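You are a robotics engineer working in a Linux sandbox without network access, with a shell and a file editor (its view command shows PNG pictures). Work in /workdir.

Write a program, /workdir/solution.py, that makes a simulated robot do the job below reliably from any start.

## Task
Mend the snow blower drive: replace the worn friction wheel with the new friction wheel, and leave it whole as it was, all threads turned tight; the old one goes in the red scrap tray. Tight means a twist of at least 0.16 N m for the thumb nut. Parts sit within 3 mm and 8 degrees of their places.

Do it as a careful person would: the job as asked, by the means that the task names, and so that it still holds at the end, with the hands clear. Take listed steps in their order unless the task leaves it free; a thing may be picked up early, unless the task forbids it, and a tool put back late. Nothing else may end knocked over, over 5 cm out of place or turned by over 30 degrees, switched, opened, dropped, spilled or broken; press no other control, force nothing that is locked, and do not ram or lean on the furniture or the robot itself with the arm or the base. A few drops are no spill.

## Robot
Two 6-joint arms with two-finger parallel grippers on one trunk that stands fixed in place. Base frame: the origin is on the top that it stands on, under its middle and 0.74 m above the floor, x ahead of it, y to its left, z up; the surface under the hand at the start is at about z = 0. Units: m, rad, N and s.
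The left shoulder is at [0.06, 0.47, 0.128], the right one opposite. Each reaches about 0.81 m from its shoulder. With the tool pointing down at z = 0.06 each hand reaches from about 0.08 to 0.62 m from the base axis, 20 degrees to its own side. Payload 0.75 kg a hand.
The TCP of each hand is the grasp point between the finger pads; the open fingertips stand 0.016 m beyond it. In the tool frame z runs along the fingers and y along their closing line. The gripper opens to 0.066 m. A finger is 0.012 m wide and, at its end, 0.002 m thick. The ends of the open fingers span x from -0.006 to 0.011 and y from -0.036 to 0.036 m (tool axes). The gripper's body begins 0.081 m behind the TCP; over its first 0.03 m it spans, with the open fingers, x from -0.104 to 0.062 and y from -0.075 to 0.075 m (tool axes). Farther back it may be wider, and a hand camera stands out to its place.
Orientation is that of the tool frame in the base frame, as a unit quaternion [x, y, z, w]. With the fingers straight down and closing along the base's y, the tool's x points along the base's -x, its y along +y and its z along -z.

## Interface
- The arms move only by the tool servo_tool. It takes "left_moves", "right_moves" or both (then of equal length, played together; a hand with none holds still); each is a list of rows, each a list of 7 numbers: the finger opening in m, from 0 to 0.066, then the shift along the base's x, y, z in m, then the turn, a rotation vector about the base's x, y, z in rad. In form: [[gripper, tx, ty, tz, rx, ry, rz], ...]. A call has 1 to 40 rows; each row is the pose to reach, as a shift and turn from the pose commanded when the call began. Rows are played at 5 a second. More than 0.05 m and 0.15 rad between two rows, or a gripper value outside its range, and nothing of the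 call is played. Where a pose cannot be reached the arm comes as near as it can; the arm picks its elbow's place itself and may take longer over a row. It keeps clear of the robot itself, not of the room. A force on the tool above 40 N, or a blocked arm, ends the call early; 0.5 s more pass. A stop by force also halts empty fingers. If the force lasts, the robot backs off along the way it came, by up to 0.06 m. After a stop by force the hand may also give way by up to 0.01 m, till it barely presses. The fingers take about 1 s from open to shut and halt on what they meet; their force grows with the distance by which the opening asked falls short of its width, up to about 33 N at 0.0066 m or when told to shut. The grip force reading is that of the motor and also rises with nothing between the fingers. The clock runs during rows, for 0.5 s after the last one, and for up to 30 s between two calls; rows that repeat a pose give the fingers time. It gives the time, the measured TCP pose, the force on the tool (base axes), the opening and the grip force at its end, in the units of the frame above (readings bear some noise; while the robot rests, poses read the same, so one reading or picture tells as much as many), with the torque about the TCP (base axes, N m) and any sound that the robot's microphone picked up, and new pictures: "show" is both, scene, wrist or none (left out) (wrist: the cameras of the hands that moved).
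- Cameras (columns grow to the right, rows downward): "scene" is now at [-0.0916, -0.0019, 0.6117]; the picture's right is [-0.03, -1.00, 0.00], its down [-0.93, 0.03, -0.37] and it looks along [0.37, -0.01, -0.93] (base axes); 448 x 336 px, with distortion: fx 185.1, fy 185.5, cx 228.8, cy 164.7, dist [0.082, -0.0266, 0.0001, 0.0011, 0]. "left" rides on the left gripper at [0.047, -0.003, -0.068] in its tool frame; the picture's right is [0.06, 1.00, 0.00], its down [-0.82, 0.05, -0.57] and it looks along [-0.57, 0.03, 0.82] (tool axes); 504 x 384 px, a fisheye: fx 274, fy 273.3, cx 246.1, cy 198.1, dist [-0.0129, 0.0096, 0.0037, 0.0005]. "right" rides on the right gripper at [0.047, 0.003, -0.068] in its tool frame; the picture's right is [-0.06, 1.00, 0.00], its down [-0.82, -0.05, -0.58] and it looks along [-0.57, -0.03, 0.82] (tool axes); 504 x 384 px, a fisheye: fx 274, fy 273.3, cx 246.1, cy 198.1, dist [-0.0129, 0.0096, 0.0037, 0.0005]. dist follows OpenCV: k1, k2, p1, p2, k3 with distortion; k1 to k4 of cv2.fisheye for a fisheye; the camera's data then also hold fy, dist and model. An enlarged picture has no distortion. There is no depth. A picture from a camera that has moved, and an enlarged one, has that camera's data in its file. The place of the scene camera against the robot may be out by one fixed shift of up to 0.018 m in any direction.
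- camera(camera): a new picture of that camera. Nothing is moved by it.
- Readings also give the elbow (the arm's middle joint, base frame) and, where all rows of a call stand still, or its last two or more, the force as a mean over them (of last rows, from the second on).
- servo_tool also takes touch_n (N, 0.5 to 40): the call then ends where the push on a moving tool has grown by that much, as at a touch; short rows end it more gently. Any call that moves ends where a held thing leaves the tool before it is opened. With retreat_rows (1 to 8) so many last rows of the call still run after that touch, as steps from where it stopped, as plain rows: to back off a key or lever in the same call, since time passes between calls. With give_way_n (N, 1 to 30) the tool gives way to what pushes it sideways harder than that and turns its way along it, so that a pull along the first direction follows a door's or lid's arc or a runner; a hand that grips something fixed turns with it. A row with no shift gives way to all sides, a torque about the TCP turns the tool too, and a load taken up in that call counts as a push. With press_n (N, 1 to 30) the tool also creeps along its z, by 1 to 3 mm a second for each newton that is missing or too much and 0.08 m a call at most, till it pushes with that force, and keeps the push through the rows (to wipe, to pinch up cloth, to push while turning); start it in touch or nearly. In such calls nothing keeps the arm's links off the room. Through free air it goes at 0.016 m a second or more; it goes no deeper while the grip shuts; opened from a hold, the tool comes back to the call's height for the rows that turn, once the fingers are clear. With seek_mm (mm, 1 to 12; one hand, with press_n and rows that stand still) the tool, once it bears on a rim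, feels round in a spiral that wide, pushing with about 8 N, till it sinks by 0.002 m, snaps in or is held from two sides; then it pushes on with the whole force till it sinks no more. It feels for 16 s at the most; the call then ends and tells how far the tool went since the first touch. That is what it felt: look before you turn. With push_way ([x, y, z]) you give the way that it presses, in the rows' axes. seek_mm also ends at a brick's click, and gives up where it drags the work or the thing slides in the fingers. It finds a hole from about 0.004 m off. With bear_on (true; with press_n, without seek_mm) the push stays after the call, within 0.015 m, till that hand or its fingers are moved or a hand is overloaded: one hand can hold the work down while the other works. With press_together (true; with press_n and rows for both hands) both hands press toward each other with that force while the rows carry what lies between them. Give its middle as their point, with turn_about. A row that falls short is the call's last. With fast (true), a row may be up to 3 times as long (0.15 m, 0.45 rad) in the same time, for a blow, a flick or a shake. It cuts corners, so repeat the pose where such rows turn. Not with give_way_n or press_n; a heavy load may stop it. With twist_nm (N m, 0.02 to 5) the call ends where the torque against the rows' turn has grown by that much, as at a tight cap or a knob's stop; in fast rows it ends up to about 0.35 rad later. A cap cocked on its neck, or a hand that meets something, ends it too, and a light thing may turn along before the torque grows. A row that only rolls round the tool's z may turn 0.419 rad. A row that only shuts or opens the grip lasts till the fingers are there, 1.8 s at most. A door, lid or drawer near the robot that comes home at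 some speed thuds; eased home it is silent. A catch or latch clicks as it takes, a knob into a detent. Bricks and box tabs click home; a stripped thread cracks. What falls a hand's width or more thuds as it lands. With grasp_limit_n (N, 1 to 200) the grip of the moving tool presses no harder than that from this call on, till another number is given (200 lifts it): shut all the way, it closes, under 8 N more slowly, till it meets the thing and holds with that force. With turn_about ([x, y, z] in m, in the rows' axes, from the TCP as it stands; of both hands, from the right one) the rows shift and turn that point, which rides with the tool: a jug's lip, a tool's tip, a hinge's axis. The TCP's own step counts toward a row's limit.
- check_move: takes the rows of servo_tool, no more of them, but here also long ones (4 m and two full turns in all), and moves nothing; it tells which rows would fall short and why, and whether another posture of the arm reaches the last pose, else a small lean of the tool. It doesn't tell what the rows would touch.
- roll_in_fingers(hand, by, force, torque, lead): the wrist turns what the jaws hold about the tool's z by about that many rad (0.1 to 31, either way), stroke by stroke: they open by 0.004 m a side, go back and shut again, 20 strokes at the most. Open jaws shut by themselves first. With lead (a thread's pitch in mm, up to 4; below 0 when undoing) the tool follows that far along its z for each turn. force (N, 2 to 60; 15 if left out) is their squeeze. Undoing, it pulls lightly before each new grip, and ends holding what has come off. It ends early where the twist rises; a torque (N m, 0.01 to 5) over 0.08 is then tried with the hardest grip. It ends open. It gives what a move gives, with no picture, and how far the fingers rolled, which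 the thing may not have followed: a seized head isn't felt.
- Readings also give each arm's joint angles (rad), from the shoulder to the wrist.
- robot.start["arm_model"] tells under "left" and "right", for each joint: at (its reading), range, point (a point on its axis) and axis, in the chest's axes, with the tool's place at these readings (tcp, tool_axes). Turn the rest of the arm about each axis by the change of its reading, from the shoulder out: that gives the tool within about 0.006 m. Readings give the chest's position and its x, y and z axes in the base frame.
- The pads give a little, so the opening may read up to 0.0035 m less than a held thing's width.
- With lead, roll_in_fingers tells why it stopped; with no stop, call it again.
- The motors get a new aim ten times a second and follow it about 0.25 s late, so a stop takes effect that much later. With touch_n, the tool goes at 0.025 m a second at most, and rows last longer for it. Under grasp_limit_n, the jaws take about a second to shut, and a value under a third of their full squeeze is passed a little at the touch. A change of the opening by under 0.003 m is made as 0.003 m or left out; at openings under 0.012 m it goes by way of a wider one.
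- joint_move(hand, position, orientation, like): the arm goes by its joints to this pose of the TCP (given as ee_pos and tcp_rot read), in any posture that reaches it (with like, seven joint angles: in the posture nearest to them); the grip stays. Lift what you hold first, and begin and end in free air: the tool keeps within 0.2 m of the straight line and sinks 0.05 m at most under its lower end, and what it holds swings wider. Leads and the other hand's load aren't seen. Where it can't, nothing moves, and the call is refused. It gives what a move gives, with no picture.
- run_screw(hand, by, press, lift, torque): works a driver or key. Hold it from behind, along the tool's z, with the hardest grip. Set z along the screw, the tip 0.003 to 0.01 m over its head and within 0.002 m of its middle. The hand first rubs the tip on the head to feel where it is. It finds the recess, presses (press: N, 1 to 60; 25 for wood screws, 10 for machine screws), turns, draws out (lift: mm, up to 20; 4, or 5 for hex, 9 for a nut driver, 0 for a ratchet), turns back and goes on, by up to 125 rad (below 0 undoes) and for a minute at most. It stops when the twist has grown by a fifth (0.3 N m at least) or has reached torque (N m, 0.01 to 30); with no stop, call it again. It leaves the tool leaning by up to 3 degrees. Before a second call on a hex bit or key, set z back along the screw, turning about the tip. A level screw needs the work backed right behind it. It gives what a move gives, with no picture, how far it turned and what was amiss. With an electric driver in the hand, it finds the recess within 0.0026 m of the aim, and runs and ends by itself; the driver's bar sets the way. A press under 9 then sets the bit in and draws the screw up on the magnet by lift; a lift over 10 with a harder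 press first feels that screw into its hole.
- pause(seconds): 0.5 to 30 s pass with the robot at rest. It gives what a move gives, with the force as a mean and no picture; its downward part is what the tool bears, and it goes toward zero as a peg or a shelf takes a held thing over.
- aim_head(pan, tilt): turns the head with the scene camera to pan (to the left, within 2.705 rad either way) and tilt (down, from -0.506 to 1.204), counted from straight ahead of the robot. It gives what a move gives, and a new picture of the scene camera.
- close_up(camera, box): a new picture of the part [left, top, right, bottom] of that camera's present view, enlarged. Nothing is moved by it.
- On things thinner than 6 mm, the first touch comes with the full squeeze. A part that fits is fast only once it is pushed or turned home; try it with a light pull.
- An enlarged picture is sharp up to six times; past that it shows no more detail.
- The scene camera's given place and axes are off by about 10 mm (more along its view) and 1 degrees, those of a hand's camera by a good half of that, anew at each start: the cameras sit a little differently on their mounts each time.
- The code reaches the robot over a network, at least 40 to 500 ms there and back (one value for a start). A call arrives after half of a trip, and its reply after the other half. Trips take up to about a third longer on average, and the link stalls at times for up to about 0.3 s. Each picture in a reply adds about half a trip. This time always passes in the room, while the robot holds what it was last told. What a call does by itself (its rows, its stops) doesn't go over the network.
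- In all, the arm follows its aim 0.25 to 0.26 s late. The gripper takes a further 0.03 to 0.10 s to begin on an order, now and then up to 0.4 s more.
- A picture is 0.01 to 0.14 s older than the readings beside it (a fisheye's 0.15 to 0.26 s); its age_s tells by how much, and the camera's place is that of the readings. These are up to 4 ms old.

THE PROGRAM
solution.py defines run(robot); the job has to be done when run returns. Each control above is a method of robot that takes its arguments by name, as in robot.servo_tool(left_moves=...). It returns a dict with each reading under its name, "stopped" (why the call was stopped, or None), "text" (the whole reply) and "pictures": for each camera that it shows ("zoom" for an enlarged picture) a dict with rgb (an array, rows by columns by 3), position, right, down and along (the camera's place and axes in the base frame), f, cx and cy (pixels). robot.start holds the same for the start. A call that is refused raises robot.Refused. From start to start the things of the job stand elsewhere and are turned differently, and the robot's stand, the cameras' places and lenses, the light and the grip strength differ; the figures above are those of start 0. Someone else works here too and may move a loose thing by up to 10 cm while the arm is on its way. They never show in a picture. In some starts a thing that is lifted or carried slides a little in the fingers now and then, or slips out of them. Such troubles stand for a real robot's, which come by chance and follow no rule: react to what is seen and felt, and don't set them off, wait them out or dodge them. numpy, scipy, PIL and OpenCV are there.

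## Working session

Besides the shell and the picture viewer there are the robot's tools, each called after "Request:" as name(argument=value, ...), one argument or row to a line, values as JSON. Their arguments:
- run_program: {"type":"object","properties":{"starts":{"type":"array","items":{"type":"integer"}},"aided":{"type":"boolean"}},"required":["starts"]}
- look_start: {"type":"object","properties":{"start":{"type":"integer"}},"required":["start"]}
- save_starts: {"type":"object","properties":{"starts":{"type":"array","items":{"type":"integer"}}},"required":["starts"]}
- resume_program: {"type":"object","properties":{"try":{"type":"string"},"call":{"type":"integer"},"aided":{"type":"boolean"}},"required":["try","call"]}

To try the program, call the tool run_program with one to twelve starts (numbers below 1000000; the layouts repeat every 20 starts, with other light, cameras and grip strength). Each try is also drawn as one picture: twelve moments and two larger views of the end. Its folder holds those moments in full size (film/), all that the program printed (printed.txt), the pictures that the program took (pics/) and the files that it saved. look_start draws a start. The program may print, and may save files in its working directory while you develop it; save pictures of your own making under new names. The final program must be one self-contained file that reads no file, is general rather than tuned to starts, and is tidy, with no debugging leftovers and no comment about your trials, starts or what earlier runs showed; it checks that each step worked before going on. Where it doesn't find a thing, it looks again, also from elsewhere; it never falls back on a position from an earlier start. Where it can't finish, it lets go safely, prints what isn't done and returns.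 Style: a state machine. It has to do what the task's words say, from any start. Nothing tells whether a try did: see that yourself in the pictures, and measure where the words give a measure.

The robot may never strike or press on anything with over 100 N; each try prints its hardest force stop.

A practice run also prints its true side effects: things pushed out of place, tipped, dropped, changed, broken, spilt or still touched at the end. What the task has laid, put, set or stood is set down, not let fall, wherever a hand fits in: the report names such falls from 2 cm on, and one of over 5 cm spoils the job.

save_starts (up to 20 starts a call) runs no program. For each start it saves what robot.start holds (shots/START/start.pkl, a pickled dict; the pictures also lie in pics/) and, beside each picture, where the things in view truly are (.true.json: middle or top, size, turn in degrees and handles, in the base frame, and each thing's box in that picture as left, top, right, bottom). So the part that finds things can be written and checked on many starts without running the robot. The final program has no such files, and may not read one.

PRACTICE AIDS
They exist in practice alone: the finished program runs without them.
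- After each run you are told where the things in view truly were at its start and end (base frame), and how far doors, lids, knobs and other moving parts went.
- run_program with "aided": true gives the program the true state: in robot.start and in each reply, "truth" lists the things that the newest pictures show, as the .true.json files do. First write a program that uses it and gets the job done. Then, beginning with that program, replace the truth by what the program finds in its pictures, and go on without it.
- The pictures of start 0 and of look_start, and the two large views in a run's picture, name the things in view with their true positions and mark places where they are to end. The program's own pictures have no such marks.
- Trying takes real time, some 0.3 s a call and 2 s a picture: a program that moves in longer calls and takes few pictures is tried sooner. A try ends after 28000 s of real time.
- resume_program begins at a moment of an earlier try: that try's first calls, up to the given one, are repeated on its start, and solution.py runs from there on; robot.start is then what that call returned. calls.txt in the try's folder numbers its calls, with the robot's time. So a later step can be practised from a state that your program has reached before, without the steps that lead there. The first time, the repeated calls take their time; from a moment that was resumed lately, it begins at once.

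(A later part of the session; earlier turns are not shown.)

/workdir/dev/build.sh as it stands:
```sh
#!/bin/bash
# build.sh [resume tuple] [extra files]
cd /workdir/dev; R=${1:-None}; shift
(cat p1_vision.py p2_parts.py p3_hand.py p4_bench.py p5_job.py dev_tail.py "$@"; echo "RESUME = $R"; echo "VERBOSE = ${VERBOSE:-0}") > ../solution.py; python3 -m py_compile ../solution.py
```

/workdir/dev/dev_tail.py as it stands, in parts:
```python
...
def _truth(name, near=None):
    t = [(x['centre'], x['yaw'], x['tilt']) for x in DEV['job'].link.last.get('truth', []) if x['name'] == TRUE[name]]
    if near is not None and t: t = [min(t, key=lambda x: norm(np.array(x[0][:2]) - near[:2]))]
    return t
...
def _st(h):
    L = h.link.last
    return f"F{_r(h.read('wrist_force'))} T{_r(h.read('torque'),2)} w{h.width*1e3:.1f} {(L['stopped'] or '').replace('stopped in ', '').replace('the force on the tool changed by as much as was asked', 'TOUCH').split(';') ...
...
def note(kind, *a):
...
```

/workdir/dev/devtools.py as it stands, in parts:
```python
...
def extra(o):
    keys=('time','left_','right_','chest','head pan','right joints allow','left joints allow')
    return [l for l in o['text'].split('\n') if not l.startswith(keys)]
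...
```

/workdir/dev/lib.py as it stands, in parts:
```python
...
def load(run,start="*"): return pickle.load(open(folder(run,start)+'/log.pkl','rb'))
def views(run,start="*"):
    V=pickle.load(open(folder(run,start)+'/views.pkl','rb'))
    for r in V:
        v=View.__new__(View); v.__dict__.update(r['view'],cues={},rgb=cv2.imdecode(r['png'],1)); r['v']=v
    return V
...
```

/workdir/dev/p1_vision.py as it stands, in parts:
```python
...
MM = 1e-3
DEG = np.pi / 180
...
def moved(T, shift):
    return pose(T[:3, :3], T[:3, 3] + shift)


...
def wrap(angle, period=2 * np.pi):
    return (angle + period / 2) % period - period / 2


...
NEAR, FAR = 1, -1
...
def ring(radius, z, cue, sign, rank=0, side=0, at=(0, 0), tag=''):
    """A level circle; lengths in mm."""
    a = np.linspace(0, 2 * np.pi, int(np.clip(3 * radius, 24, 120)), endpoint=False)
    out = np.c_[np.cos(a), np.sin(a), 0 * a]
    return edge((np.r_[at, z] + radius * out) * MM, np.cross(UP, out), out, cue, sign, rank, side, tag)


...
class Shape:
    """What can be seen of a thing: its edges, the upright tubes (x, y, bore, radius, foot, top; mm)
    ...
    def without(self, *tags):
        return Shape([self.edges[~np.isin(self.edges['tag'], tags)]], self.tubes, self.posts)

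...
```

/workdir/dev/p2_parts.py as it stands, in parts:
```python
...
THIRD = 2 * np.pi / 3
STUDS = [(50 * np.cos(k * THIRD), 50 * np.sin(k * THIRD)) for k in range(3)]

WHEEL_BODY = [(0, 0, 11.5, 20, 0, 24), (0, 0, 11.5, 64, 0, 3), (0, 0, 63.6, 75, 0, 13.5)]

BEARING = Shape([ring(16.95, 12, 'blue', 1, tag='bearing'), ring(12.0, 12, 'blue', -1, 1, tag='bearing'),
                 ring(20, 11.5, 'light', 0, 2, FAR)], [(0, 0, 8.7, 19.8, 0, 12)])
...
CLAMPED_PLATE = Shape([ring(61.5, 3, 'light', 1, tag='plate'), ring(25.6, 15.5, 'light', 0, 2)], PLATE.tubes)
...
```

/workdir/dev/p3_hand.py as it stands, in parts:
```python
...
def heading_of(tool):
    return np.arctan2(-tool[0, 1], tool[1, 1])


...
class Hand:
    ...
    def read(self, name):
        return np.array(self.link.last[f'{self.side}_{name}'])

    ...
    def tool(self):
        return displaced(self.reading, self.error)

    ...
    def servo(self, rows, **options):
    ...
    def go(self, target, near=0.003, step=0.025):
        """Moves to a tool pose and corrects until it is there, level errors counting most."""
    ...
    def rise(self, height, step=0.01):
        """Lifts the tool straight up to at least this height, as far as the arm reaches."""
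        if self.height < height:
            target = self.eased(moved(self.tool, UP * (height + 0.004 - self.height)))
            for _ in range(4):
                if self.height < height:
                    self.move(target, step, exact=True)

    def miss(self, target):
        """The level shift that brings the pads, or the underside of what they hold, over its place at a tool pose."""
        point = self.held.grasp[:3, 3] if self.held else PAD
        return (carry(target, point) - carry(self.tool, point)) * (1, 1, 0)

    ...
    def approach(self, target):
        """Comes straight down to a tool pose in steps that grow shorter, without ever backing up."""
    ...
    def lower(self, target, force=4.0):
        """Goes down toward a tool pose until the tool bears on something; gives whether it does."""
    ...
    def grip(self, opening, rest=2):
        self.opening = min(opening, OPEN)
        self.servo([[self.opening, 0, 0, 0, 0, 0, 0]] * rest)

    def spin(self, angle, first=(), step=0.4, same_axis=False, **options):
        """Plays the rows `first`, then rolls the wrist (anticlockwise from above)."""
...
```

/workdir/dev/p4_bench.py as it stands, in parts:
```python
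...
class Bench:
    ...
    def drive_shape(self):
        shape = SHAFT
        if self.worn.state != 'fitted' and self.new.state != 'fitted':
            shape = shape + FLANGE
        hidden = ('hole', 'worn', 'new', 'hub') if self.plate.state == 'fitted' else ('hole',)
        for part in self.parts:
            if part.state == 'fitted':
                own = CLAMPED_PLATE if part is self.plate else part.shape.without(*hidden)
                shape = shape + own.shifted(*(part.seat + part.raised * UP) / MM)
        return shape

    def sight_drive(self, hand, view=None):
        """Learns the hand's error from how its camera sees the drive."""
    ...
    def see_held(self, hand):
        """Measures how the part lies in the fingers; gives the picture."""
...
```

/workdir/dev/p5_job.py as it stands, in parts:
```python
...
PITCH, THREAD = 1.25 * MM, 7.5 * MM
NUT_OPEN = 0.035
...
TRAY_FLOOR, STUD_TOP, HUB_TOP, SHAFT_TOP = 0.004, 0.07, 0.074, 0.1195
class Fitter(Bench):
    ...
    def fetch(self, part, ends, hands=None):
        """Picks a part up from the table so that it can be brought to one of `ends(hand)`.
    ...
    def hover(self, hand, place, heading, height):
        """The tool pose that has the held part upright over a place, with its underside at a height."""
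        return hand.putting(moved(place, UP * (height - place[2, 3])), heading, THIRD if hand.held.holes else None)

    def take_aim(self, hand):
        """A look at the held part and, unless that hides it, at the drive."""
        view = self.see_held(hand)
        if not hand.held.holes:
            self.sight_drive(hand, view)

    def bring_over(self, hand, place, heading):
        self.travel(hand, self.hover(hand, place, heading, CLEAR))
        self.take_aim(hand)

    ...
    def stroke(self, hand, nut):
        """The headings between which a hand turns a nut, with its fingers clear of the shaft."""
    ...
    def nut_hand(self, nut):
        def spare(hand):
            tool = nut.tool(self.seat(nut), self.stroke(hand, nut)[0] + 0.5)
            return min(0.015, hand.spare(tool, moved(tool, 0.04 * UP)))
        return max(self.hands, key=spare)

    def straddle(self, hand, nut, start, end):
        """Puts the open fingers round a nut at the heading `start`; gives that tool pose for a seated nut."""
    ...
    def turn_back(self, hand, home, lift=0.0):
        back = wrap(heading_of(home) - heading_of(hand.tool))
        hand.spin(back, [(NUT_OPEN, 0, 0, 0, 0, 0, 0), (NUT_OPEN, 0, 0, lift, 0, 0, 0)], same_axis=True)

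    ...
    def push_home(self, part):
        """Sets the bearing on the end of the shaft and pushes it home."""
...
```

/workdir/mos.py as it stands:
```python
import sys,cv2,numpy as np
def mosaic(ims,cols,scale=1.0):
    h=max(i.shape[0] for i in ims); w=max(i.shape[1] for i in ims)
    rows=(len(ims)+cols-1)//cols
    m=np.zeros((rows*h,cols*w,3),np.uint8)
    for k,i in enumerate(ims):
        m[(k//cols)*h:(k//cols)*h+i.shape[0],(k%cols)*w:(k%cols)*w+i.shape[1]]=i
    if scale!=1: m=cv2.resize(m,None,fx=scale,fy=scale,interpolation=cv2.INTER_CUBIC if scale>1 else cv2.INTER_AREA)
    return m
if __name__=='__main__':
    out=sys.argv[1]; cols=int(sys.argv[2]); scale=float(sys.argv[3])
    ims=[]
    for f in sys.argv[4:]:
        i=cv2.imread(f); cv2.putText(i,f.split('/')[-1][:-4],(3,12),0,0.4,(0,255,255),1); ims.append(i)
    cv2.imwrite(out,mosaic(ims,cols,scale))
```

View /workdir/pics/m.png

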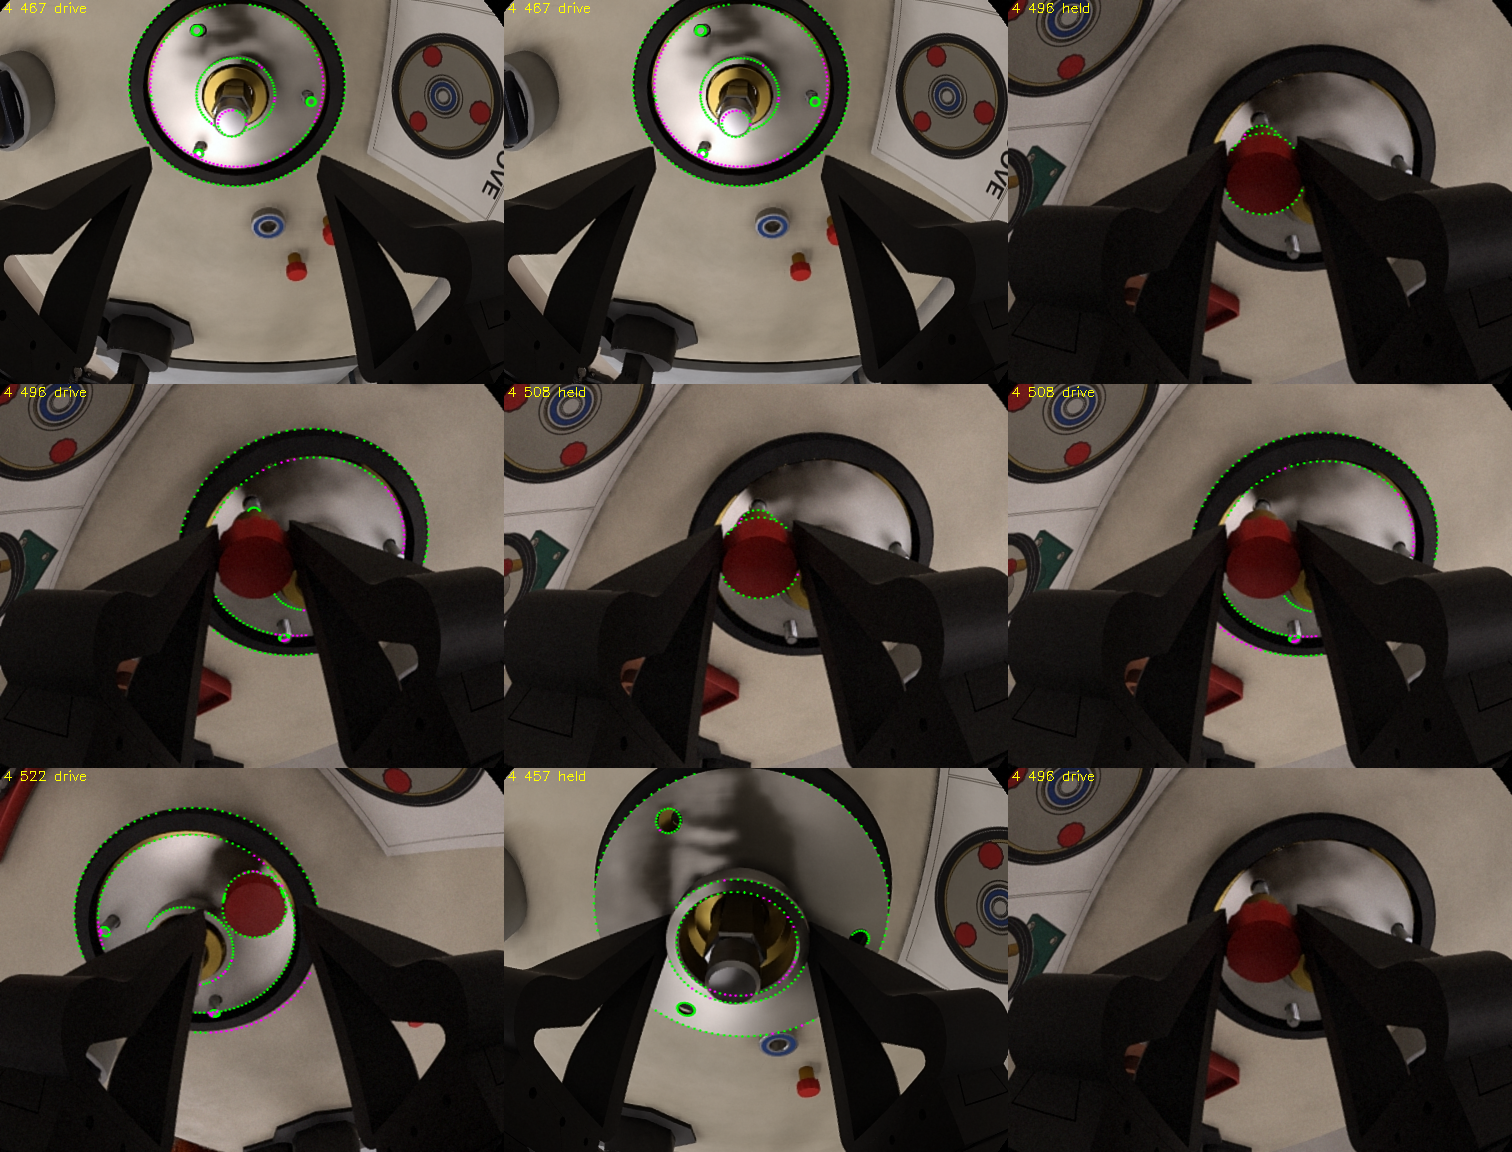

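```bash
cd /workdir/dev; cat > t7.py <<'E'
from lib import *
V=views(18,'4'); ims=[]
for n,box in ((467,(110,0,370,200)),(522,(60,30,330,280)),(492,(150,0,410,230))):
    r=[x for x in V if x['n']==n][-1]; im=r['v'].rgb[box[1]:box[3],box[0]:box[2],::-1]
    ims.append(cv2.resize((255*(im/255.)**0.7).astype(np.uint8),(780,int(780*im.shape[0]/im.shape[1])),interpolation=cv2.INTER_CUBIC))
H=max(i.shape[0] for i in ims); cv2.imwrite('/workdir/pics/m.png',np.hstack([np.pad(i,((0,H-i.shape[0]),(0,0),(0,0))) for i in ims[:2]]))
E
python3 t7.py; python3 resid.py 18:4 16:4 | grep -vE "^\(" 
```

```text
drive  25.6 68 F 172 -0.41 +-1.16 found 0.90 hit 0.83
drive  25.6 68 N 162 0.00 +-0.41 found 0.88 hit 0.82
drive nut 12.8 95 F 41 -0.25 +-0.35 found 1.00 hit 1.00
drive plate 61.5 56 F 509 1.37 +-1.20 found 0.96 hit 0.54
drive plate 61.5 56 N 147 0.57 +-1.08 found 0.99 hit 0.80
drive stud 3.0 70 F 208 0.38 +-1.02 found 0.89 hit 0.65
drive stud 3.0 70 N 201 -0.16 +-0.75 found 0.98 hit 0.84
drive tyre 75.3 63 F 486 -0.16 +-0.31 found 1.00 hit 0.84
drive tyre 75.6 51 N 108 -0.10 +-0.15 found 1.00 hit 1.00
held  21.5 16 F 245 0.31 +-0.31 found 0.98 hit 0.83
held  21.5 16 N 139 0.01 +-0.41 found 0.99 hit 0.83
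held  25.6 16 F 201 0.03 +-0.21 found 0.91 hit 0.89
held  25.6 16 N 145 0.06 +-0.14 found 1.00 hit 0.97
held foot 8.0 0 N 50 0.02 +-0.17 found 0.84 hit 0.84
held hole 4.0 3 F 114 0.20 +-0.87 found 1.00 hit 0.69
held hole 4.0 3 N 102 0.40 +-0.50 found 1.00 hit 0.69
held hole 4.4 3 F 189 0.03 +-0.31 found 0.99 hit 0.96
held hole 4.4 3 N 177 0.30 +-0.30 found 0.95 hit 0.84
held hub 12.3 24 F 66 0.14 +-1.08 found 0.89 hit 0.39
held hub 12.3 24 N 42 0.03 +-0.44 found 1.00 hit 0.83
held hub 19.9 24 F 75 0.21 +-0.41 found 0.72 hit 0.65
held hub 19.9 24 N 48 -0.35 +-0.48 found 1.00 hit 0.98
held new 64.9 3 F 206 0.06 +-0.26 found 1.00 hit 0.98
held nut 12.8 20 N 65 -0.02 +-0.34 found 1.00 hit 1.00
held nut 12.8 32 F 82 -0.01 +-0.21 found 1.00 hit 0.96
held plate 61.5 3 F 489 -0.06 +-0.15 found 0.89 hit 0.89
held tyre 75.3 13 F 178 -0.06 +-0.27 found 0.99 hit 0.97
see  21.5 16 F 490 -0.83 +-0.45 found 1.00 hit 0.70
see  21.5 16 N 278 -0.09 +-0.26 found 1.00 hit 0.98
see  25.6 16 F 608 0.08 +-0.21 found 1.00 hit 0.98
see  25.6 16 N 304 0.14 +-0.60 found 0.99 hit 0.90
see hole 4.0 3 F 115 0.70 +-0.40 found 1.00 hit 0.76
see hole 4.0 3 N 101 0.28 +-0.27 found 1.00 hit 0.91
see hole 4.4 3 F 234 0.28 +-0.19 found 1.00 hit 1.00
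see hole 4.4 3 N 198 0.25 +-0.15 found 1.00 hit 1.00
see hub 12.3 24 F 126 0.03 +-1.31 found 0.97 hit 0.52
see hub 12.3 24 N 90 0.57 +-0.71 found 1.00 hit 0.64
see hub 19.9 24 F 228 0.02 +-0.39 found 0.94 hit 0.82
see hub 19.9 24 N 126 -0.04 +-0.58 found 0.98 hit 0.78
see new 64.9 3 F 550 0.02 +-0.33 found 1.00 hit 0.97
see nut 12.8 32 F 46 0.00 +-0.19 found 1.00 hit 1.00
see plate 61.5 3 F 1276 -0.02 +-0.11 found 0.71 hit 0.68
see tyre 75.3 13 F 468 -0.13 +-0.46 found 1.00 hit 1.00
```

View /workdir/pics/m.png

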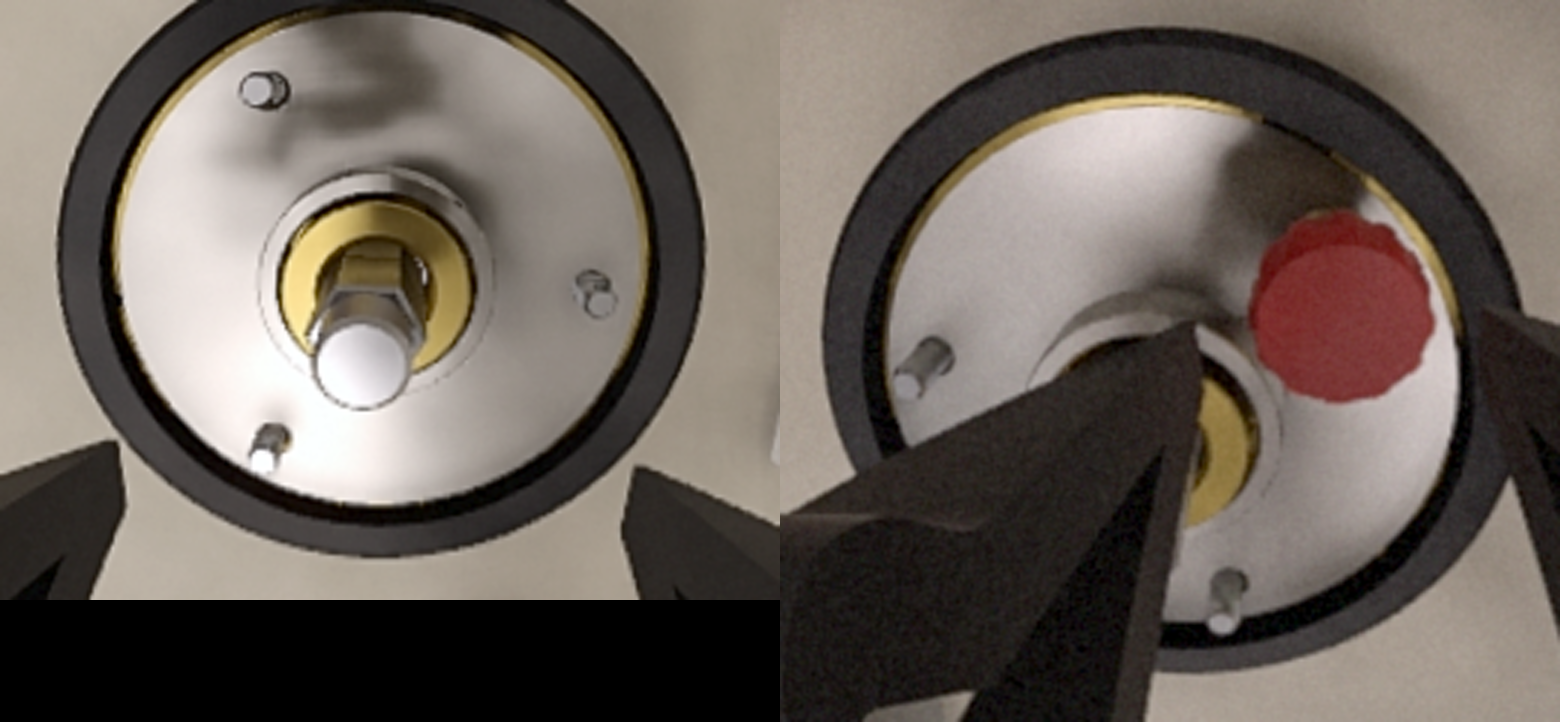

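```bash
cd /workdir/dev; python3 - <<'E'
s=open('p2_parts.py').read()
a=s.index("WHEEL_BODY ="); b=s.index("SHAFT = ")
s=s[:a]+'''

def wheel_body(inside):
    return [(0, 0, 11.5, 20, 0, 24), (0, 0, 11.5, inside + 0.4, 0, 3), (0, 0, inside, 75, 0, 13.5)]


BEARING = Shape([ring(16.95, 12, 'blue', 1, tag='bearing'), ring(12.0, 12, 'blue', -1, 1, tag='bearing'),
                 ring(20, 11.5, 'light', 0, 2, FAR)], [(0, 0, 8.7, 19.8, 0, 12)])
NUT = Shape([ring(12.85, 31.6, 'red', 1, 0, FAR, tag='nut'), ring(12.85, 19.9, 'red', 1, tag='nut'),
             ring(8, 0.3, 'gold', 1, 1, NEAR, tag='foot')],
            [(0, 0, 0, 12.85, 19.9, 32), (0, 0, 0, 8, 0, 20)],
            [(0, 0, 13, 20, 31, 'red', 1, 1), (0, 0, 8, 0, 20, 'gold', 1, 1)])
PLATE = Shape([ring(61.5, 3, 'light', 0, tag='plate'), ring(25.6, 15.5, 'light', 0, 2),
               ring(21.3, 15.5, 'light', 0, 2),
               *(ring(4.6, 3, 'light', 0, 1, at=at, tag='hole') for at in STUDS)],
              [(0, 0, 21, 61.5, 0, 3), (0, 0, 21, 25.6, 0, 15.5)])
WORN = Shape([ring(63.6, 3, 'red', 1, tag='worn'), ring(63.5, 13.4, 'red', 1, 0, NEAR, tag='worn'),
              ring(63.4, 13.4, 'light', -1, 2, FAR), ring(73.9, 13.4, 'light', 0, 2, FAR),
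              ring(20, 23.3, 'light', 0, 2, tag='hub'), ring(11.8, 23.3, 'light', 0, 2, tag='hub')], wheel_body(63.6))
NEW = Shape([ring(64.9, 3, 'gold', 1, tag='new'), ring(64.8, 13.4, 'gold', 1, 0, NEAR, tag='new'),
             ring(75.2, 13.3, 'light', -1, 0, FAR, tag='tyre'), ring(75.5, 1, 'light', -1, 0, NEAR, tag='tyre'),
             ring(19.9, 23.9, 'light', 0, 2, tag='hub'), ring(12.3, 23.9, 'light', 0, 2, tag='hub'),
             *(ring(4.4, 3, 'gold', -1, 1, at=at, tag='hole') for at in STUDS)], wheel_body(64.9))
PLATE_ON_WORN = Shape([ring(61.5, 3, 'light', 1, tag='plate'), ring(25.6, 15.5, 'light', 0, 2)], PLATE.tubes)
PLATE_ON_NEW = Shape([ring(64.9, 0, 'light', 1, tag='plate'), ring(64.8, 10.4, 'light', 1, 0, NEAR, tag='plate'),
                      ring(61.5, 3, 'gold', -1, 2, tag='rim'), ring(25.6, 15.5, 'light', 0, 2),
                      ring(19.9, 20.9, 'gold', 1, 1, FAR, tag='hub')], PLATE.tubes)
'''+s[b:]
s=s.replace("for k in range(3)]\n\n\n\ndef wheel_body","for k in range(3)]\n\n\ndef wheel_body")
open('p2_parts.py','w').write(s)
s=open('p4_bench.py').read()
s=s.replace("""                own = CLAMPED_PLATE if part is self.plate else part.shape.without(*hidden)
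""","""                own = clamped if part is self.plate else part.shape.without(*hidden)
""").replace("""        for part in self.parts:
            if part.state == 'fitted':
                own =""","""        clamped = PLATE_ON_WORN if self.worn.state == 'fitted' else PLATE_ON_NEW
        for part in self.parts:
            if part.state == 'fitted':
                own =""")
open('p4_bench.py','w').write(s)
E
python3 resid.py 18:4 | grep -E "drive"
cat > x5.py <<'E'
def experiment(job):
    nut=job.nuts[0]; nut.raised=THREAD
    hand, seat, heading = job.fetch(nut, lambda hand: [job.seat(nut)], [job.nut_hand(nut)])
    job.bring_over(hand, seat, heading)
    for shift in [(0,0),(1.5,0),(0,-1.5),(-2,2),(3,0),(0,3.5),(0,0)]:
        aimed = moved(seat, np.r_[shift,0]*MM); rim=STUD_TOP
        hand.go(job.hover(hand, aimed, heading, rim + 0.02))
        hand.approach(job.hover(hand, aimed, heading, rim + 0.012))
        job.take_aim(hand)
        hand.approach(job.hover(hand, aimed, heading, rim + 0.003))
        hand.lower(job.hover(hand, aimed, heading, 0.06))
        note('feel', hand, rim, 0.0635, np.r_[shift,0]*MM, 0)
        if hand.underside>0.0655:
            t=job.link.last['time']
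            r=hand.servo([[0,0,0,0,0,0,0]]*3,press_n=8,seek_mm=4,push_way=[0,0,-1])
            note('seek', r['time']-t, hand.miss(job.hover(hand,seat,heading,rim))*1e3, extra(r), _st(hand)[:60])
            note('feel', hand, rim, 0.0635, np.r_[shift,0]*MM, 0)
        hand.rise(job.hover(hand, aimed, heading, rim + 0.01)[2, 3])
        job.see_held(hand)
E
VERBOSE=0 ./build.sh "(18,4,467)" x5.py
```

```text
drive  25.6 68 F 172 -0.50 +-1.55 found 0.92 hit 0.76
drive  25.6 68 N 162 -0.03 +-0.41 found 0.88 hit 0.82
drive hub 19.9 74 F 105 -0.06 +-0.17 found 0.91 hit 0.91
drive nut 12.8 95 F 41 -0.01 +-0.35 found 1.00 hit 1.00
drive plate 64.8 63 N 142 -0.50 +-0.38 found 0.94 hit 0.59
drive plate 64.9 53 F 497 -0.42 +-0.51 found 0.96 hit 0.82
drive rim 61.5 56 F 505 0.06 +-0.15 found 0.48 hit 0.48
drive rim 61.5 56 N 151 0.11 +-0.13 found 0.71 hit 0.70
drive stud 3.0 70 F 208 0.59 +-1.41 found 0.86 hit 0.61
drive stud 3.0 70 N 203 -0.28 +-0.75 found 0.97 hit 0.80
drive tyre 75.2 63 F 484 0.06 +-0.24 found 1.00 hit 1.00
drive tyre 75.5 51 N 111 0.07 +-0.11 found 1.00 hit 1.00
('drive', None) [0.81 0.81 0.84] 7
```

Request:
resume_program(
  try="018_start4",
  call=467,
  aided=true,
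)

```text
start 4: the program crashed; ended at 1083 s after 71 calls; force stops 0; side effects: none; picture: runs/019_start4/film.png
truly, at the start (base frame, m): new friction wheel middle [0.192, -0.284, 0.012], turned -155.0 degrees; clamp plate middle [0.24, 0.0, 0.061], turned -90.0 degrees; thumb nut middle [0.29, 0.0, 0.073], turned -90.0 degrees; thumb nut middle [0.215, 0.043, 0.073], turned -90.0 degrees; thumb nut middle [0.215, -0.043, 0.073], turned -90.0 degrees; ball bearing middle [0.24, 0.0, 0.111], turned -90.0 degrees; worn friction wheel middle [0.24, 0.0, 0.062], turned -90.0 degrees; scrap top [0.23, 0.27, 0.004], turned -90.0 degrees; leaflet middle [0.463, 0.149, 0.133], turned -88.0 degrees; red scrap tray middle [0.23, 0.27, 0.013], turned -90.0 degrees
truly, at the end (base frame, m): new friction wheel middle [0.241, 0.0, 0.062], turned -90.0 degrees; clamp plate middle [0.241, 0.0, 0.061], turned -90.0 degrees; thumb nut middle [0.29, 0.0, 0.08], turned -100.0 degrees; thumb nut middle [0.294, 0.486, 0.017], turned -22.0 degrees; thumb nut middle [0.324, -0.227, 0.017], turned -123.0 degrees; ball bearing middle [0.282, -0.164, 0.006], turned -142.0 degrees; worn friction wheel middle [0.231, 0.27, 0.016], turned -120.0 degrees; scrap top [0.23, 0.27, 0.004], turned -90.0 degrees; leaflet middle [0.463, 0.149, 0.133], turned -88.0 degrees; red scrap tray middle [0.23, 0.27, 0.013], turned -90.0 degrees
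wall 39
Traceback (most recent call last):
  File "solution.py", line 1539, in run
    if 'experiment' in globals(): experiment(job)
                                  ~~~~~~~~~~^^^^^
  File "solution.py", line 1554, in experiment
    hand.go(job.hover(hand, aimed, heading, rim + 0.02))
    ~~~~~~~^^^^^^^^^^^^^^^^^^^^^^^^^^^^^^^^^^^^^^^^^^^^^
  File "solution.py", line 623, in go
    reply = self.move(target, step, exact=True)
  File "solution.py", line 615, in move
    reply = self.servo([[self.opening, *way] for way in (path + path[-1:])[:40]], **options)
  File "solution.py", line 584, in servo
    raise Slip(f'the {self.held.name} slipped out of the fingers')
<run_path>.Slip: the thumb nut slipped out of the fingers
```

```bash
cd /workdir/dev; cut -c1-420 ../runs/019_start4/notes.txt | tail -n +6
```

```text
492 held r 1.00 foot:0.67 nut:1.00 x[0.1,0.1,-0.7,-0.0,-0.2,0.0] pad[-0.1,-0.0,-1.9] axis[-1.5,-0.0]
492 drive r 0.90 hub:0.42 plate:0.79 rim:0.67 stud:0.98 tyre:1.00 x[-1.5,0.1,-1.5,-0.3,-0.6,-0.6] err[-2.7,-1.4,0.3,0.9,2.8,3.4] z168 hd140
496 held r 1.00 foot:0.75 nut:1.00 x[-0.0,0.1,0.2,-0.1,0.5,0.0] pad[-0.1,0.1,-1.8] axis[-2.1,-0.2]
496 drive r 0.82 hub:0.92 plate:0.64 rim:0.45 stud:0.67 tyre:1.00 x[1.2,-1.2,0.6,0.3,-0.2,-0.4] err[-1.1,-1.5,1.7,1.2,3.4,3.9] z113 hd141
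498 lower [0.8,0.1] [6.3,-0.7,-0.4,0.9] u66.3 F[0.3,2.0,-0.1] T[-0.06,0.02,0.04] w25.3  
499 lower [0.5,-0.1] [4.2,-0.7,-0.3,0.7] u64.2 F[1.0,1.5,0.4] T[-0.11,0.11,0.04] w25.3 row 3 (right hand): TOUCH 
500 lower [0.5,-0.1] [4.2,-0.7,-0.3,0.7] u64.2 F[0.1,-1.1,-0.1] T[-0.06,0.04,0.0] w25.3 row 3 (right hand): TOUCH 
500 feel underside 64.2 rim 70.0 floor 63.5 [0.0,0.0] 0.0 [([0.29, 0.0, 0.08], -91.0, 0)]
503 held r 1.00 foot:0.58 nut:1.00 x[-0.1,0.1,0.3,-0.1,-0.7,0.0] pad[-0.2,0.2,-1.5] axis[-1.3,-0.3]
509 held r 1.00 foot:0.58 nut:1.00 x[-0.1,0.1,0.0,-0.0,-0.0,0.0] pad[-0.3,0.3,-1.4] axis[-1.3,-0.3]
509 drive r 0.78 hub:0.75 plate:0.57 rim:0.38 stud:0.61 tyre:1.00 x[-0.2,-0.5,0.3,0.0,0.0,-0.2] err[-2.3,-0.3,1.1,0.9,3.7,4.3] z114 hd140
514 lower [-1.2,0.6] [4.0,0.6,-0.0,-0.0] u64.0 F[0.6,1.1,1.3] T[-0.25,0.2,0.02] w25.6 row 5 (right hand): TOUCH 
515 lower [-1.2,0.5] [4.0,0.6,-0.0,-0.1] u64.0 F[1.3,0.3,0.1] T[-0.26,0.09,0.0] w25.6 row 4 (right hand): TOUCH 
515 feel underside 64.0 rim 70.0 floor 63.5 [1.5,0.0] 0.0 [([0.29, 0.0, 0.08], -92.0, 0)]
518 held r 1.00 foot:0.67 nut:1.00 x[0.1,-0.1,0.3,-0.2,0.4,0.0] pad[-0.2,0.1,-1.1] axis[-1.7,-0.5]
523 held r 1.00 foot:0.67 nut:1.00 x[-0.0,-0.0,-0.1,-0.1,0.2,0.0] pad[-0.2,0.1,-1.2] axis[-1.8,-0.6]
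523 drive r 0.82 hub:0.83 plate:0.64 rim:0.41 stud:0.74 tyre:1.00 x[-0.3,0.2,-0.1,0.1,-0.0,-0.1] err[-2.1,0.2,0.8,0.9,3.7,4.5] z117 hd140
529 lower [1.1,2.6] [3.6,2.1,-0.5,0.2] u63.7 F[1.7,2.2,1.0] T[-0.4,0.39,0.01] w25.6 row 5 (right hand): TOUCH 
530 lower [1.0,2.7] [3.6,2.2,-0.4,0.1] u63.7 F[0.5,0.0,-1.8] T[-0.19,0.18,0.01] w25.6 row 3 (right hand): TOUCH 
530 feel underside 63.7 rim 70.0 floor 63.5 [0.0,-1.5] 0.0 [([0.29, 0.0, 0.08], -94.0, 0)]
535 held r 0.83 foot:0.50 nut:0.83 x[0.2,0.2,2.8,-0.1,0.3,0.0] pad[-0.1,0.3,1.6] axis[-2.1,-0.8]
```

```bash
cd /workdir/dev; cat > x5.py <<'E'
def experiment(job):
    nut=job.nuts[0]; nut.raised=THREAD
    hand, seat, heading = job.fetch(nut, lambda hand: [job.seat(nut)], [job.nut_hand(nut)])
    job.bring_over(hand, seat, heading)
    for shift in [(-3,2.5),(3,0),(0,-3.5),(0,4.5)]:
        aimed = moved(seat, np.r_[shift,0]*MM); rim=STUD_TOP
        hand.go(job.hover(hand, aimed, heading, rim + 0.02))
        hand.approach(job.hover(hand, aimed, heading, rim + 0.012))
        job.take_aim(hand)
        hand.approach(job.hover(hand, aimed, heading, rim + 0.003))
        hand.lower(job.hover(hand, aimed, heading, 0.06))
        note('feel', hand, rim, 0.0635, np.r_[shift,0]*MM, 0)
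        if hand.underside>0.0655:
            t=job.link.last['time']
            r=hand.servo([[0,0,0,0,0,0,0]]*3,press_n=8,seek_mm=4,push_way=[0,0,-1])
            note('seek', r['time']-t, hand.miss(job.hover(hand,seat,heading,rim))*1e3, extra(r), _st(hand)[:60])
            note('feel', hand, rim, 0.0635, np.r_[shift,0]*MM, 0)
        hand.spin(0.15)
        hand.rise(job.hover(hand, aimed, heading, rim + 0.01)[2, 3])
        job.see_held(hand)
E
VERBOSE=0 ./build.sh "(18,4,467)" x5.py
```

```text
(no output)
```

Request:
resume_program(
  try="018_start4",
  call=467,
  aided=true,
)

```text
start 4: the program ran to its end; ended at 1168 s after 95 calls; force stops 0; side effects: fw nut0 is still touched; picture: runs/020_start4/film.png
truly, at the start (base frame, m): new friction wheel middle [0.192, -0.284, 0.012], turned -155.0 degrees; clamp plate middle [0.24, 0.0, 0.061], turned -90.0 degrees; thumb nut middle [0.29, 0.0, 0.073], turned -90.0 degrees; thumb nut middle [0.215, 0.043, 0.073], turned -90.0 degrees; thumb nut middle [0.215, -0.043, 0.073], turned -90.0 degrees; ball bearing middle [0.24, 0.0, 0.111], turned -90.0 degrees; worn friction wheel middle [0.24, 0.0, 0.062], turned -90.0 degrees; scrap top [0.23, 0.27, 0.004], turned -90.0 degrees; leaflet middle [0.463, 0.149, 0.133], turned -88.0 degrees; red scrap tray middle [0.23, 0.27, 0.013], turned -90.0 degrees
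truly, at the end (base frame, m): new friction wheel middle [0.241, 0.0, 0.062], turned -90.0 degrees; clamp plate middle [0.241, 0.0, 0.061], turned -90.0 degrees; thumb nut middle [0.29, 0.0, 0.104], turned -98.0 degrees; thumb nut middle [0.294, 0.486, 0.017], turned -22.0 degrees; thumb nut middle [0.324, -0.227, 0.017], turned -123.0 degrees; ball bearing middle [0.282, -0.164, 0.006], turned -142.0 degrees; worn friction wheel middle [0.231, 0.27, 0.016], turned -120.0 degrees; scrap top [0.23, 0.27, 0.004], turned -90.0 degrees; leaflet middle [0.463, 0.149, 0.133], turned -88.0 degrees; red scrap tray middle [0.23, 0.27, 0.013], turned -90.0 degrees
wall 74
```

```bash
cd /workdir/dev; cut -c1-420 ../runs/020_start4/notes.txt | tail -n +8
```

```text
496 held r 1.00 foot:0.67 nut:1.00 x[-0.1,0.1,0.1,-0.3,0.6,0.0] pad[-0.8,0.1,-1.6] axis[-1.7,-0.2]
496 drive r 0.82 hub:0.58 plate:0.63 rim:0.44 stud:0.48 tyre:1.00 x[1.0,-0.9,0.4,0.1,-0.3,0.2] err[-1.6,-2.2,1.8,1.1,3.2,3.4] z117 hd141
501 lower [-0.1,0.8] [10.4,-0.8,-0.2,0.2] u70.4 F[-1.6,-3.0,-1.9] T[0.05,-0.03,0.02] w25.3 row 3 (right hand): TOUCH 
502 lower [0.3,1.6] [10.6,-0.7,-0.2,0.2] u70.6 F[-0.9,-0.7,-1.3] T[0.02,-0.01,-0.01] w25.3 row 3 (right hand): TOUCH 
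502 feel underside 70.6 rim 70.0 floor 63.5 [-3.0,2.5] 0.0 [([0.287, 0.005, 0.087], -90.0, 0)]
503 seek 10.799999999999955 [5.207,-16.803,0.0] ['the right tool went since the first touch: [-0.0028, 0.0113, -0.014]', 'stopped in row 3 (right hand): it sank and bears again, or is held from two sides; the commanded pose is now the measured one'] F[1.9,3.1,4.9] T[-0.11,0.11,0.01] w25.3 row 3 (right hand): 
503 feel underside 56.5 rim 70.0 floor 63.5 [-3.0,2.5] 0.0 [([0.285, 0.018, 0.073], -90.0, 1)]
506 held r 1.00 foot:0.58 nut:1.00 x[0.1,-0.1,-0.0,-0.3,0.2,0.0] pad[-0.8,-0.0,-1.6] axis[-1.9,-0.5]
514 held r 1.00 foot:0.67 nut:1.00 x[-0.0,-0.0,0.1,-0.0,0.4,0.0] pad[-0.8,-0.0,-1.5] axis[-2.3,-0.5]
514 drive r 0.81 hub:0.75 plate:0.63 rim:0.36 stud:0.58 tyre:1.00 x[0.0,-0.8,0.3,0.0,0.2,-0.4] err[-2.6,-1.3,1.4,1.1,3.5,3.2] z115 hd140
519 lower [0.1,-0.4] [10.5,0.5,-0.5,-0.0] u70.5 F[-0.6,-1.4,-1.6] T[0.03,-0.08,0.0] w25.3 row 4 (right hand): TOUCH 
520 lower [1.0,1.8] [10.3,1.1,-0.7,-0.1] u70.3 F[-0.4,-1.9,0.2] T[0.02,-0.03,-0.02] w25.3 row 4 (right hand): TOUCH 
520 feel underside 70.3 rim 70.0 floor 63.5 [3.0,0.0] 0.0 [([0.294, 0.001, 0.087], -91.0, 2)]
521 seek 17.700000000000045 [-7.7494,-2.9758,-0.0] ['the right tool went since the first touch: [0.0035, 0.0005, 0.0001]'] F[0.9,-1.5,10.1] T[-0.03,0.04,0.07] w25.3  ['the right tool 
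521 feel underside 70.5 rim 70.0 floor 63.5 [3.0,0.0] 0.0 [([0.298, 0.003, 0.087], -92.0, 4)]
527 held r 0.96 foot:0.75 nut:0.96 x[0.1,0.1,-0.0,-0.1,0.1,0.0] pad[-0.8,0.0,-1.5] axis[-2.5,-0.7]
533 held r 1.00 foot:0.75 nut:1.00 x[0.1,-0.0,-0.2,0.0,0.0,-0.0] pad[-0.7,0.0,-1.8] axis[-2.5,-0.6]
533 drive r 0.81 hub:0.83 plate:0.63 rim:0.46 shaft:0.00 stud:0.50 tyre:1.00 x[-0.5,-0.3,-0.2,0.1,0.0,-0.5] err[-2.6,-0.5,1.2,1.0,3.3,3.6] z115 hd140
539 lower [0.0,0.7] [10.2,1.2,-0.8,0.2] u70.2 F[0.4,1.2,3.2] T[-0.07,0.04,0.02] w25.3 row 3 (right hand): TOUCH 
540 lower [-0.4,2.5] [6.4,1.9,-1.0,0.3] u66.4 F[1.2,1.8,-2.8] T[0.11,-0.11,-0.01] w25.3 row 3 (right hand): TOUCH 
541 lower [0.3,3.2] [5.5,2.0,-0.9,0.1] u65.5 F[-0.5,0.0,-1.3] T[0.06,-0.06,-0.03] w25.3 row 4 (right hand): TOUCH 
541 feel underside 65.5 rim 70.0 floor 63.5 [0.0,-3.5] 0.0 [([0.29, -0.001, 0.082], -91.0, 4)]
542 seek 17.700000000000045 [-1.1716,-1.4444,0.0] ['the right tool went since the first touch: [-0.0001, 0.0004, -0.0026]'] F[-2.9,-9.3,7.9] T[0.13,-0.11,-0.07] w25.6  ['the right tool
542 feel underside 61.8 rim 70.0 floor 63.5 [0.0,-3.5] 0.0 [([0.29, 0.0, 0.08], -96.0, 0)]
546 held r 1.00 foot:0.33 nut:1.00 x[-0.2,-0.1,-1.7,-0.0,-0.4,0.0] pad[-0.9,-0.1,-3.5] axis[-2.0,-0.7]
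550 held r 0.96 foot:0.50 nut:0.96 x[0.4,0.1,-0.6,-0.2,0.7,0.0] pad[-0.6,0.0,-4.1] axis[-2.8,-0.8]
550 drive r 0.76 hub:0.67 plate:0.53 rim:0.39 stud:0.62 tyre:1.00 x[-0.2,0.3,0.8,-0.0,-0.5,0.1] err[-2.1,-0.2,1.4,1.0,3.3,4.1] z113 hd140
556 lower [-0.7,-2.2] [9.5,-0.3,-0.5,-0.2] u69.5 F[-1.2,-2.5,-0.4] T[0.09,0.04,0.0] w25.3 row 3 (right hand): TOUCH 
557 lower [0.7,0.9] [9.4,0.6,-0.8,-0.3] u69.4 F[-0.1,-1.4,-1.1] T[0.03,-0.04,-0.02] w25.3 row 4 (right hand): TOUCH 
557 feel underside 69.4 rim 70.0 floor 63.5 [0.0,4.5] 0.0 [([0.29, 0.005, 0.087], -97.0, 0)]
558 seek 8.399999999999864 [-0.6571,-0.3451,0.0] ['the right tool went since the first touch: [-0.0003, -0.0061, -0.0064]', 'stopped in row 3 (right hand): it sank and bears again, or is held from two sides; the commanded pose is now the measured one'] F[0.9,0.5,4.8] T[-0.09,0.0,-0.04] w25.3 row 3 (right hand): 
558 feel underside 63.2 rim 70.0 floor 63.5 [0.0,4.5] 0.0 [([0.29, 0.0, 0.08], -97.0, 0)]
562 held r 1.00 foot:0.75 nut:1.00 x[1.0,0.1,-0.1,-0.2,-0.3,0.0] pad[0.4,0.1,-4.1] axis[-2.4,-1.0]
```

```bash
cd /workdir/dev; cat > x5.py <<'E'
def experiment(job):
    nut=job.nuts[0]; nut.raised=0.0004
    hand = job.nut_hand(nut); low, high = job.stroke(hand, nut)
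    home = job.straddle(hand, nut, high, low)
    def show(tag,r): note('tw',tag,'hd %.0f'%(wrap(heading_of(hand.tool)-heading_of(home))/DEG),_st(hand),_truth('thumb nut',hand.tool[:3,3]))
    for tag,step in (('pure',0.06),('pure',0.4),('pure',0.15)):
        hand.grip(0); show(f'{tag} {step}',hand.spin(-1.5,step=step,twist_nm=0.26)); job.turn_back(hand,home)
        hand.grip(0); show('undo',hand.spin(0.6)); job.turn_back(hand,home)
    for first in ([(NUT_OPEN,0,0,0,0,0,0),(0,0,0,0,0,0,0)],[(NUT_OPEN,0.0005,0,0,0.004,0.003,0),(0,0.0005,0,0,0.004,0.003,0)],[(NUT_OPEN,0.0005,0,0,0,0,0),(0,0.0005,0,0,0,0,0)]):
        show('comb',hand.spin(-1.5,first,step=0.1,twist_nm=0.26)); job.turn_back(hand,home)
        hand.grip(0); show('undo',hand.spin(0.6)); job.turn_back(hand,home)
    hand.rise(0.16)
    job.push_home(job.bearing)
    job.sight_drive(hand)
E
VERBOSE=0 ./build.sh "(18,4,594)" x5.py; python3 - <<'E'
import pickle
st=pickle.load(open('/workdir/runs/018_start4/state_594.pkl','rb')); print(st['state'])
E
```

```text
GIVE_UP
```

Request:
resume_program(
  try="018_start4",
  call=594,
  aided=true,
)

```text
start 4: the program ran to its end; ended at 1465 s after 80 calls; force stops 0; side effects: none; picture: runs/021_start4/film.png
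truly, at the start (base frame, m): new friction wheel middle [0.192, -0.284, 0.012], turned -155.0 degrees; clamp plate middle [0.24, 0.0, 0.061], turned -90.0 degrees; thumb nut middle [0.29, 0.0, 0.073], turned -90.0 degrees; thumb nut middle [0.215, 0.043, 0.073], turned -90.0 degrees; thumb nut middle [0.215, -0.043, 0.073], turned -90.0 degrees; ball bearing middle [0.24, 0.0, 0.111], turned -90.0 degrees; worn friction wheel middle [0.24, 0.0, 0.062], turned -90.0 degrees; scrap top [0.23, 0.27, 0.004], turned -90.0 degrees; leaflet middle [0.463, 0.149, 0.133], turned -88.0 degrees; red scrap tray middle [0.23, 0.27, 0.013], turned -90.0 degrees
truly, at the end (base frame, m): new friction wheel middle [0.241, 0.0, 0.062], turned -90.0 degrees; clamp plate middle [0.241, 0.0, 0.061], turned -90.0 degrees; thumb nut middle [0.29, 0.0, 0.073], turned -83.0 degrees; thumb nut middle [0.294, 0.486, 0.017], turned -22.0 degrees; thumb nut middle [0.324, -0.227, 0.017], turned -123.0 degrees; ball bearing middle [0.24, 0.0, 0.111], turned -90.0 degrees; worn friction wheel middle [0.231, 0.27, 0.016], turned -120.0 degrees; scrap top [0.23, 0.27, 0.004], turned -90.0 degrees; leaflet middle [0.463, 0.149, 0.133], turned -88.0 degrees; red scrap tray middle [0.23, 0.27, 0.013], turned -90.0 degrees
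wall 52
```

```bash
cd /workdir/dev; cut -c1-260 ../runs/021_start4/notes.txt
```

```text
598 sag [-0.1,0.2,-0.0] [-0.2,-1.5,0.0]
601 drive r 0.92 hub:1.00 nut:0.97 plate:0.84 post:0.93 rim:0.67 stud:0.73 tyre:1.00 x[-1.4,0.2,-1.3,0.9,-0.2,0.6] err[-2.7,-1.5,0.3,0.9,2.8,3.4] z160 hd-131
603 drive r 0.84 foot:0.08 hub:0.92 nut:1.00 plate:0.62 post:0.93 rim:0.55 stud:0.50 tyre:1.00 x[0.6,0.0,0.1,0.2,-0.3,0.5] err[-1.3,-1.7,1.6,-0.0,3.0,2.7] z115 hd-131
611 tw pure 0.06 hd -2 F[0.3,0.4,1.2] T[0.03,-0.12,-0.37] w25.6 row 4 (right hand): the torque grew by the amount asked  [([0.29, 0.0, 0.073], -91.0, 0)]
614 tw undo hd 13 F[1.1,1.0,4.4] T[0.4,0.41,-0.26] w25.0  ['right hand out of reach, approached as far as the arm can: row 2 (row 2: joint 6 at its en'] [([0.29, 0.0, 0.073], -78.0, 0)]
617 tw pure 0.4 hd -18 F[-2.2,-2.6,2.7] T[0.23,0.12,-0.23] w25.3 row 4 (right hand): the torque grew by the amount asked  [([0.29, 0.0, 0.073], -75.0, 0)]
620 tw undo hd 14 F[1.0,1.0,4.8] T[0.15,0.36,-0.07] w25.3  ['right hand out of reach, approached as far as the arm can: row 2 (row 2: joint 6 at its en'] [([0.29, 0.0, 0.073], -62.0, 0)]
623 tw pure 0.15 hd -24 F[0.1,1.1,1.6] T[-0.16,-0.07,-0.33] w25.6 row 5 (right hand): the torque grew by the amount asked  [([0.29, 0.0, 0.073], -86.0, 0)]
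626 tw undo hd 14 F[1.2,2.2,4.8] T[0.2,0.36,-0.2] w25.6  ['right hand out of reach, approached as far as the arm can: row 2 (row 2: joint 6 at its en'] [([0.29, 0.0, 0.073], -73.0, 0)]
628 tw comb hd -15 F[0.5,0.8,1.3] T[-0.21,-0.12,-0.37] w25.3 row 6 (right hand): the torque grew by the amount asked  [([0.29, 0.0, 0.073], -89.0, 0)]
631 tw undo hd 14 F[1.7,2.5,1.8] T[0.25,0.5,-0.19] w25.6  ['right hand out of reach, approached as far as the arm can: row 3 (row 3: joint 6 at its en'] [([0.29, 0.0, 0.073], -76.0, 0)]
633 tw comb hd -9 F[-0.3,0.0,0.6] T[0.04,-0.04,-0.33] w25.3 row 6 (right hand): the torque grew by the amount asked  [([0.29, 0.0, 0.073], -86.0, 0)]
636 tw undo hd 14 F[1.6,0.4,3.6] T[0.23,0.57,-0.16] w25.6  ['right hand out of reach, approached as far as the arm can: row 3 (row 3: joint 6 at its en'] [([0.29, 0.0, 0.073], -73.0, 0)]
638 tw comb hd -79 F[3.9,4.6,0.3] T[1.26,0.93,2.25] w21.4   [([0.29, 0.0, 0.073], -92.0, 0)]
641 tw undo hd 11 F[10.1,23.7,-0.9] T[-1.37,1.74,-1.7] w25.3  ['right hand out of reach, approached as far as the arm can: row 3 (row 3: joint 6 at its en'] [([0.29, 0.0, 0.073], -82.0, 0)]
643 plan bearing right lean 0 cost 1.3 hd 50->100 end [0.239,0.0,0.105]
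650 see r 1.00 bearing:1.00 x[0.1,-0.1,-2.2,-0.0,0.1,-0.0] at[280.8,-164.0,-2.2] yaw-48.8 [([0.282, -0.164, 0.006], -142.0, 0)]
652 see r 1.00 bearing:1.00 x[-0.2,-0.4,0.5,-0.1,-0.0,0.0] at[280.5,-164.2,0.5] yaw-48.8 [([0.282, -0.164, 0.006], -142.0, 0)]
657 clasp bearing [281.5,-163.3,16.7] F[-0.5,-0.5,4.4] T[-0.11,-0.03,0.01] w39.0   [([0.282, -0.164, 0.006], -142.0, 0)]
659 held r 1.00 bearing:1.00 x[0.4,-0.1,-0.4,-0.1,0.6,0.0] pad[0.3,-0.1,0.2] axis[-1.0,-0.1]
663 held r 1.00 bearing:1.00 x[0.0,0.0,-0.0,-0.1,-0.0,0.0] pad[0.3,-0.1,0.2] axis[-1.0,-0.2]
663 drive r 0.93 foot:0.08 hub:1.00 nut:1.00 plate:0.82 post:1.00 rim:0.90 shaft:0.33 stud:0.96 tyre:1.00 x[0.3,1.5,-2.2,-0.8,-0.2,-0.2] err[-2.3,-1.5,0.8,0.5,2.5,3.3] z150 hd100
667 held r 1.00 bearing:1.00 x[0.1,-0.0,-0.3,-0.1,0.1,0.0] pad[0.4,-0.1,-0.0] axis[-1.1,-0.3]
667 drive r 0.92 foot:0.42 hub:0.75 nut:1.00 plate:0.75 post:1.00 rim:0.80 shaft:0.83 stud:0.96 tyre:1.00 x[-0.6,-0.2,0.4,-0.1,-0.4,-0.2] err[-2.6,-3.1,3.0,1.4,2.7,3.4] z140 hd101
668 lower [0.6,-1.5] [3.6,-0.5,0.4,1.0] u110.6 F[2.0,1.7,0.1] T[-0.07,0.01,0.0] w39.0  
669 lower [0.7,-1.4] [1.4,-0.4,0.3,0.8] u108.4 F[1.8,-0.1,2.7] T[-0.07,0.01,0.02] w39.0  
669 feel underside 108.4 rim 119.5 floor 111.0 [0.0,0.0] 0.0 [([0.24, 0.0, 0.112], -90.0, 1)]
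670 press u99.8 F[-3.0,-8.5,23.8] T[-0.24,0.14,-0.09] w39.0  ['heard: snap'] [([0.24, 0.0, 0.111], -90.0, 0)]
672 release bearing [237.6,2.0,93.4] F[0.7,1.0,1.7] T[-0.07,-0.02,0.01] w57.0   [([0.24, 0.0, 0.111], -90.0, 0)]
674 drive r 0.95 bearing:0.99 foot:0.00 hub:0.00 nut:1.00 plate:0.87 post:0.79 rim:0.50 shaft:0.92 stud:0.77 tyre:1.00 x[-0.3,0.2,-0.1,0.2,-0.1,-0.2] err[-2.0,-2.9,2.5,1.4,3.1,3.6] z156 hd101
```

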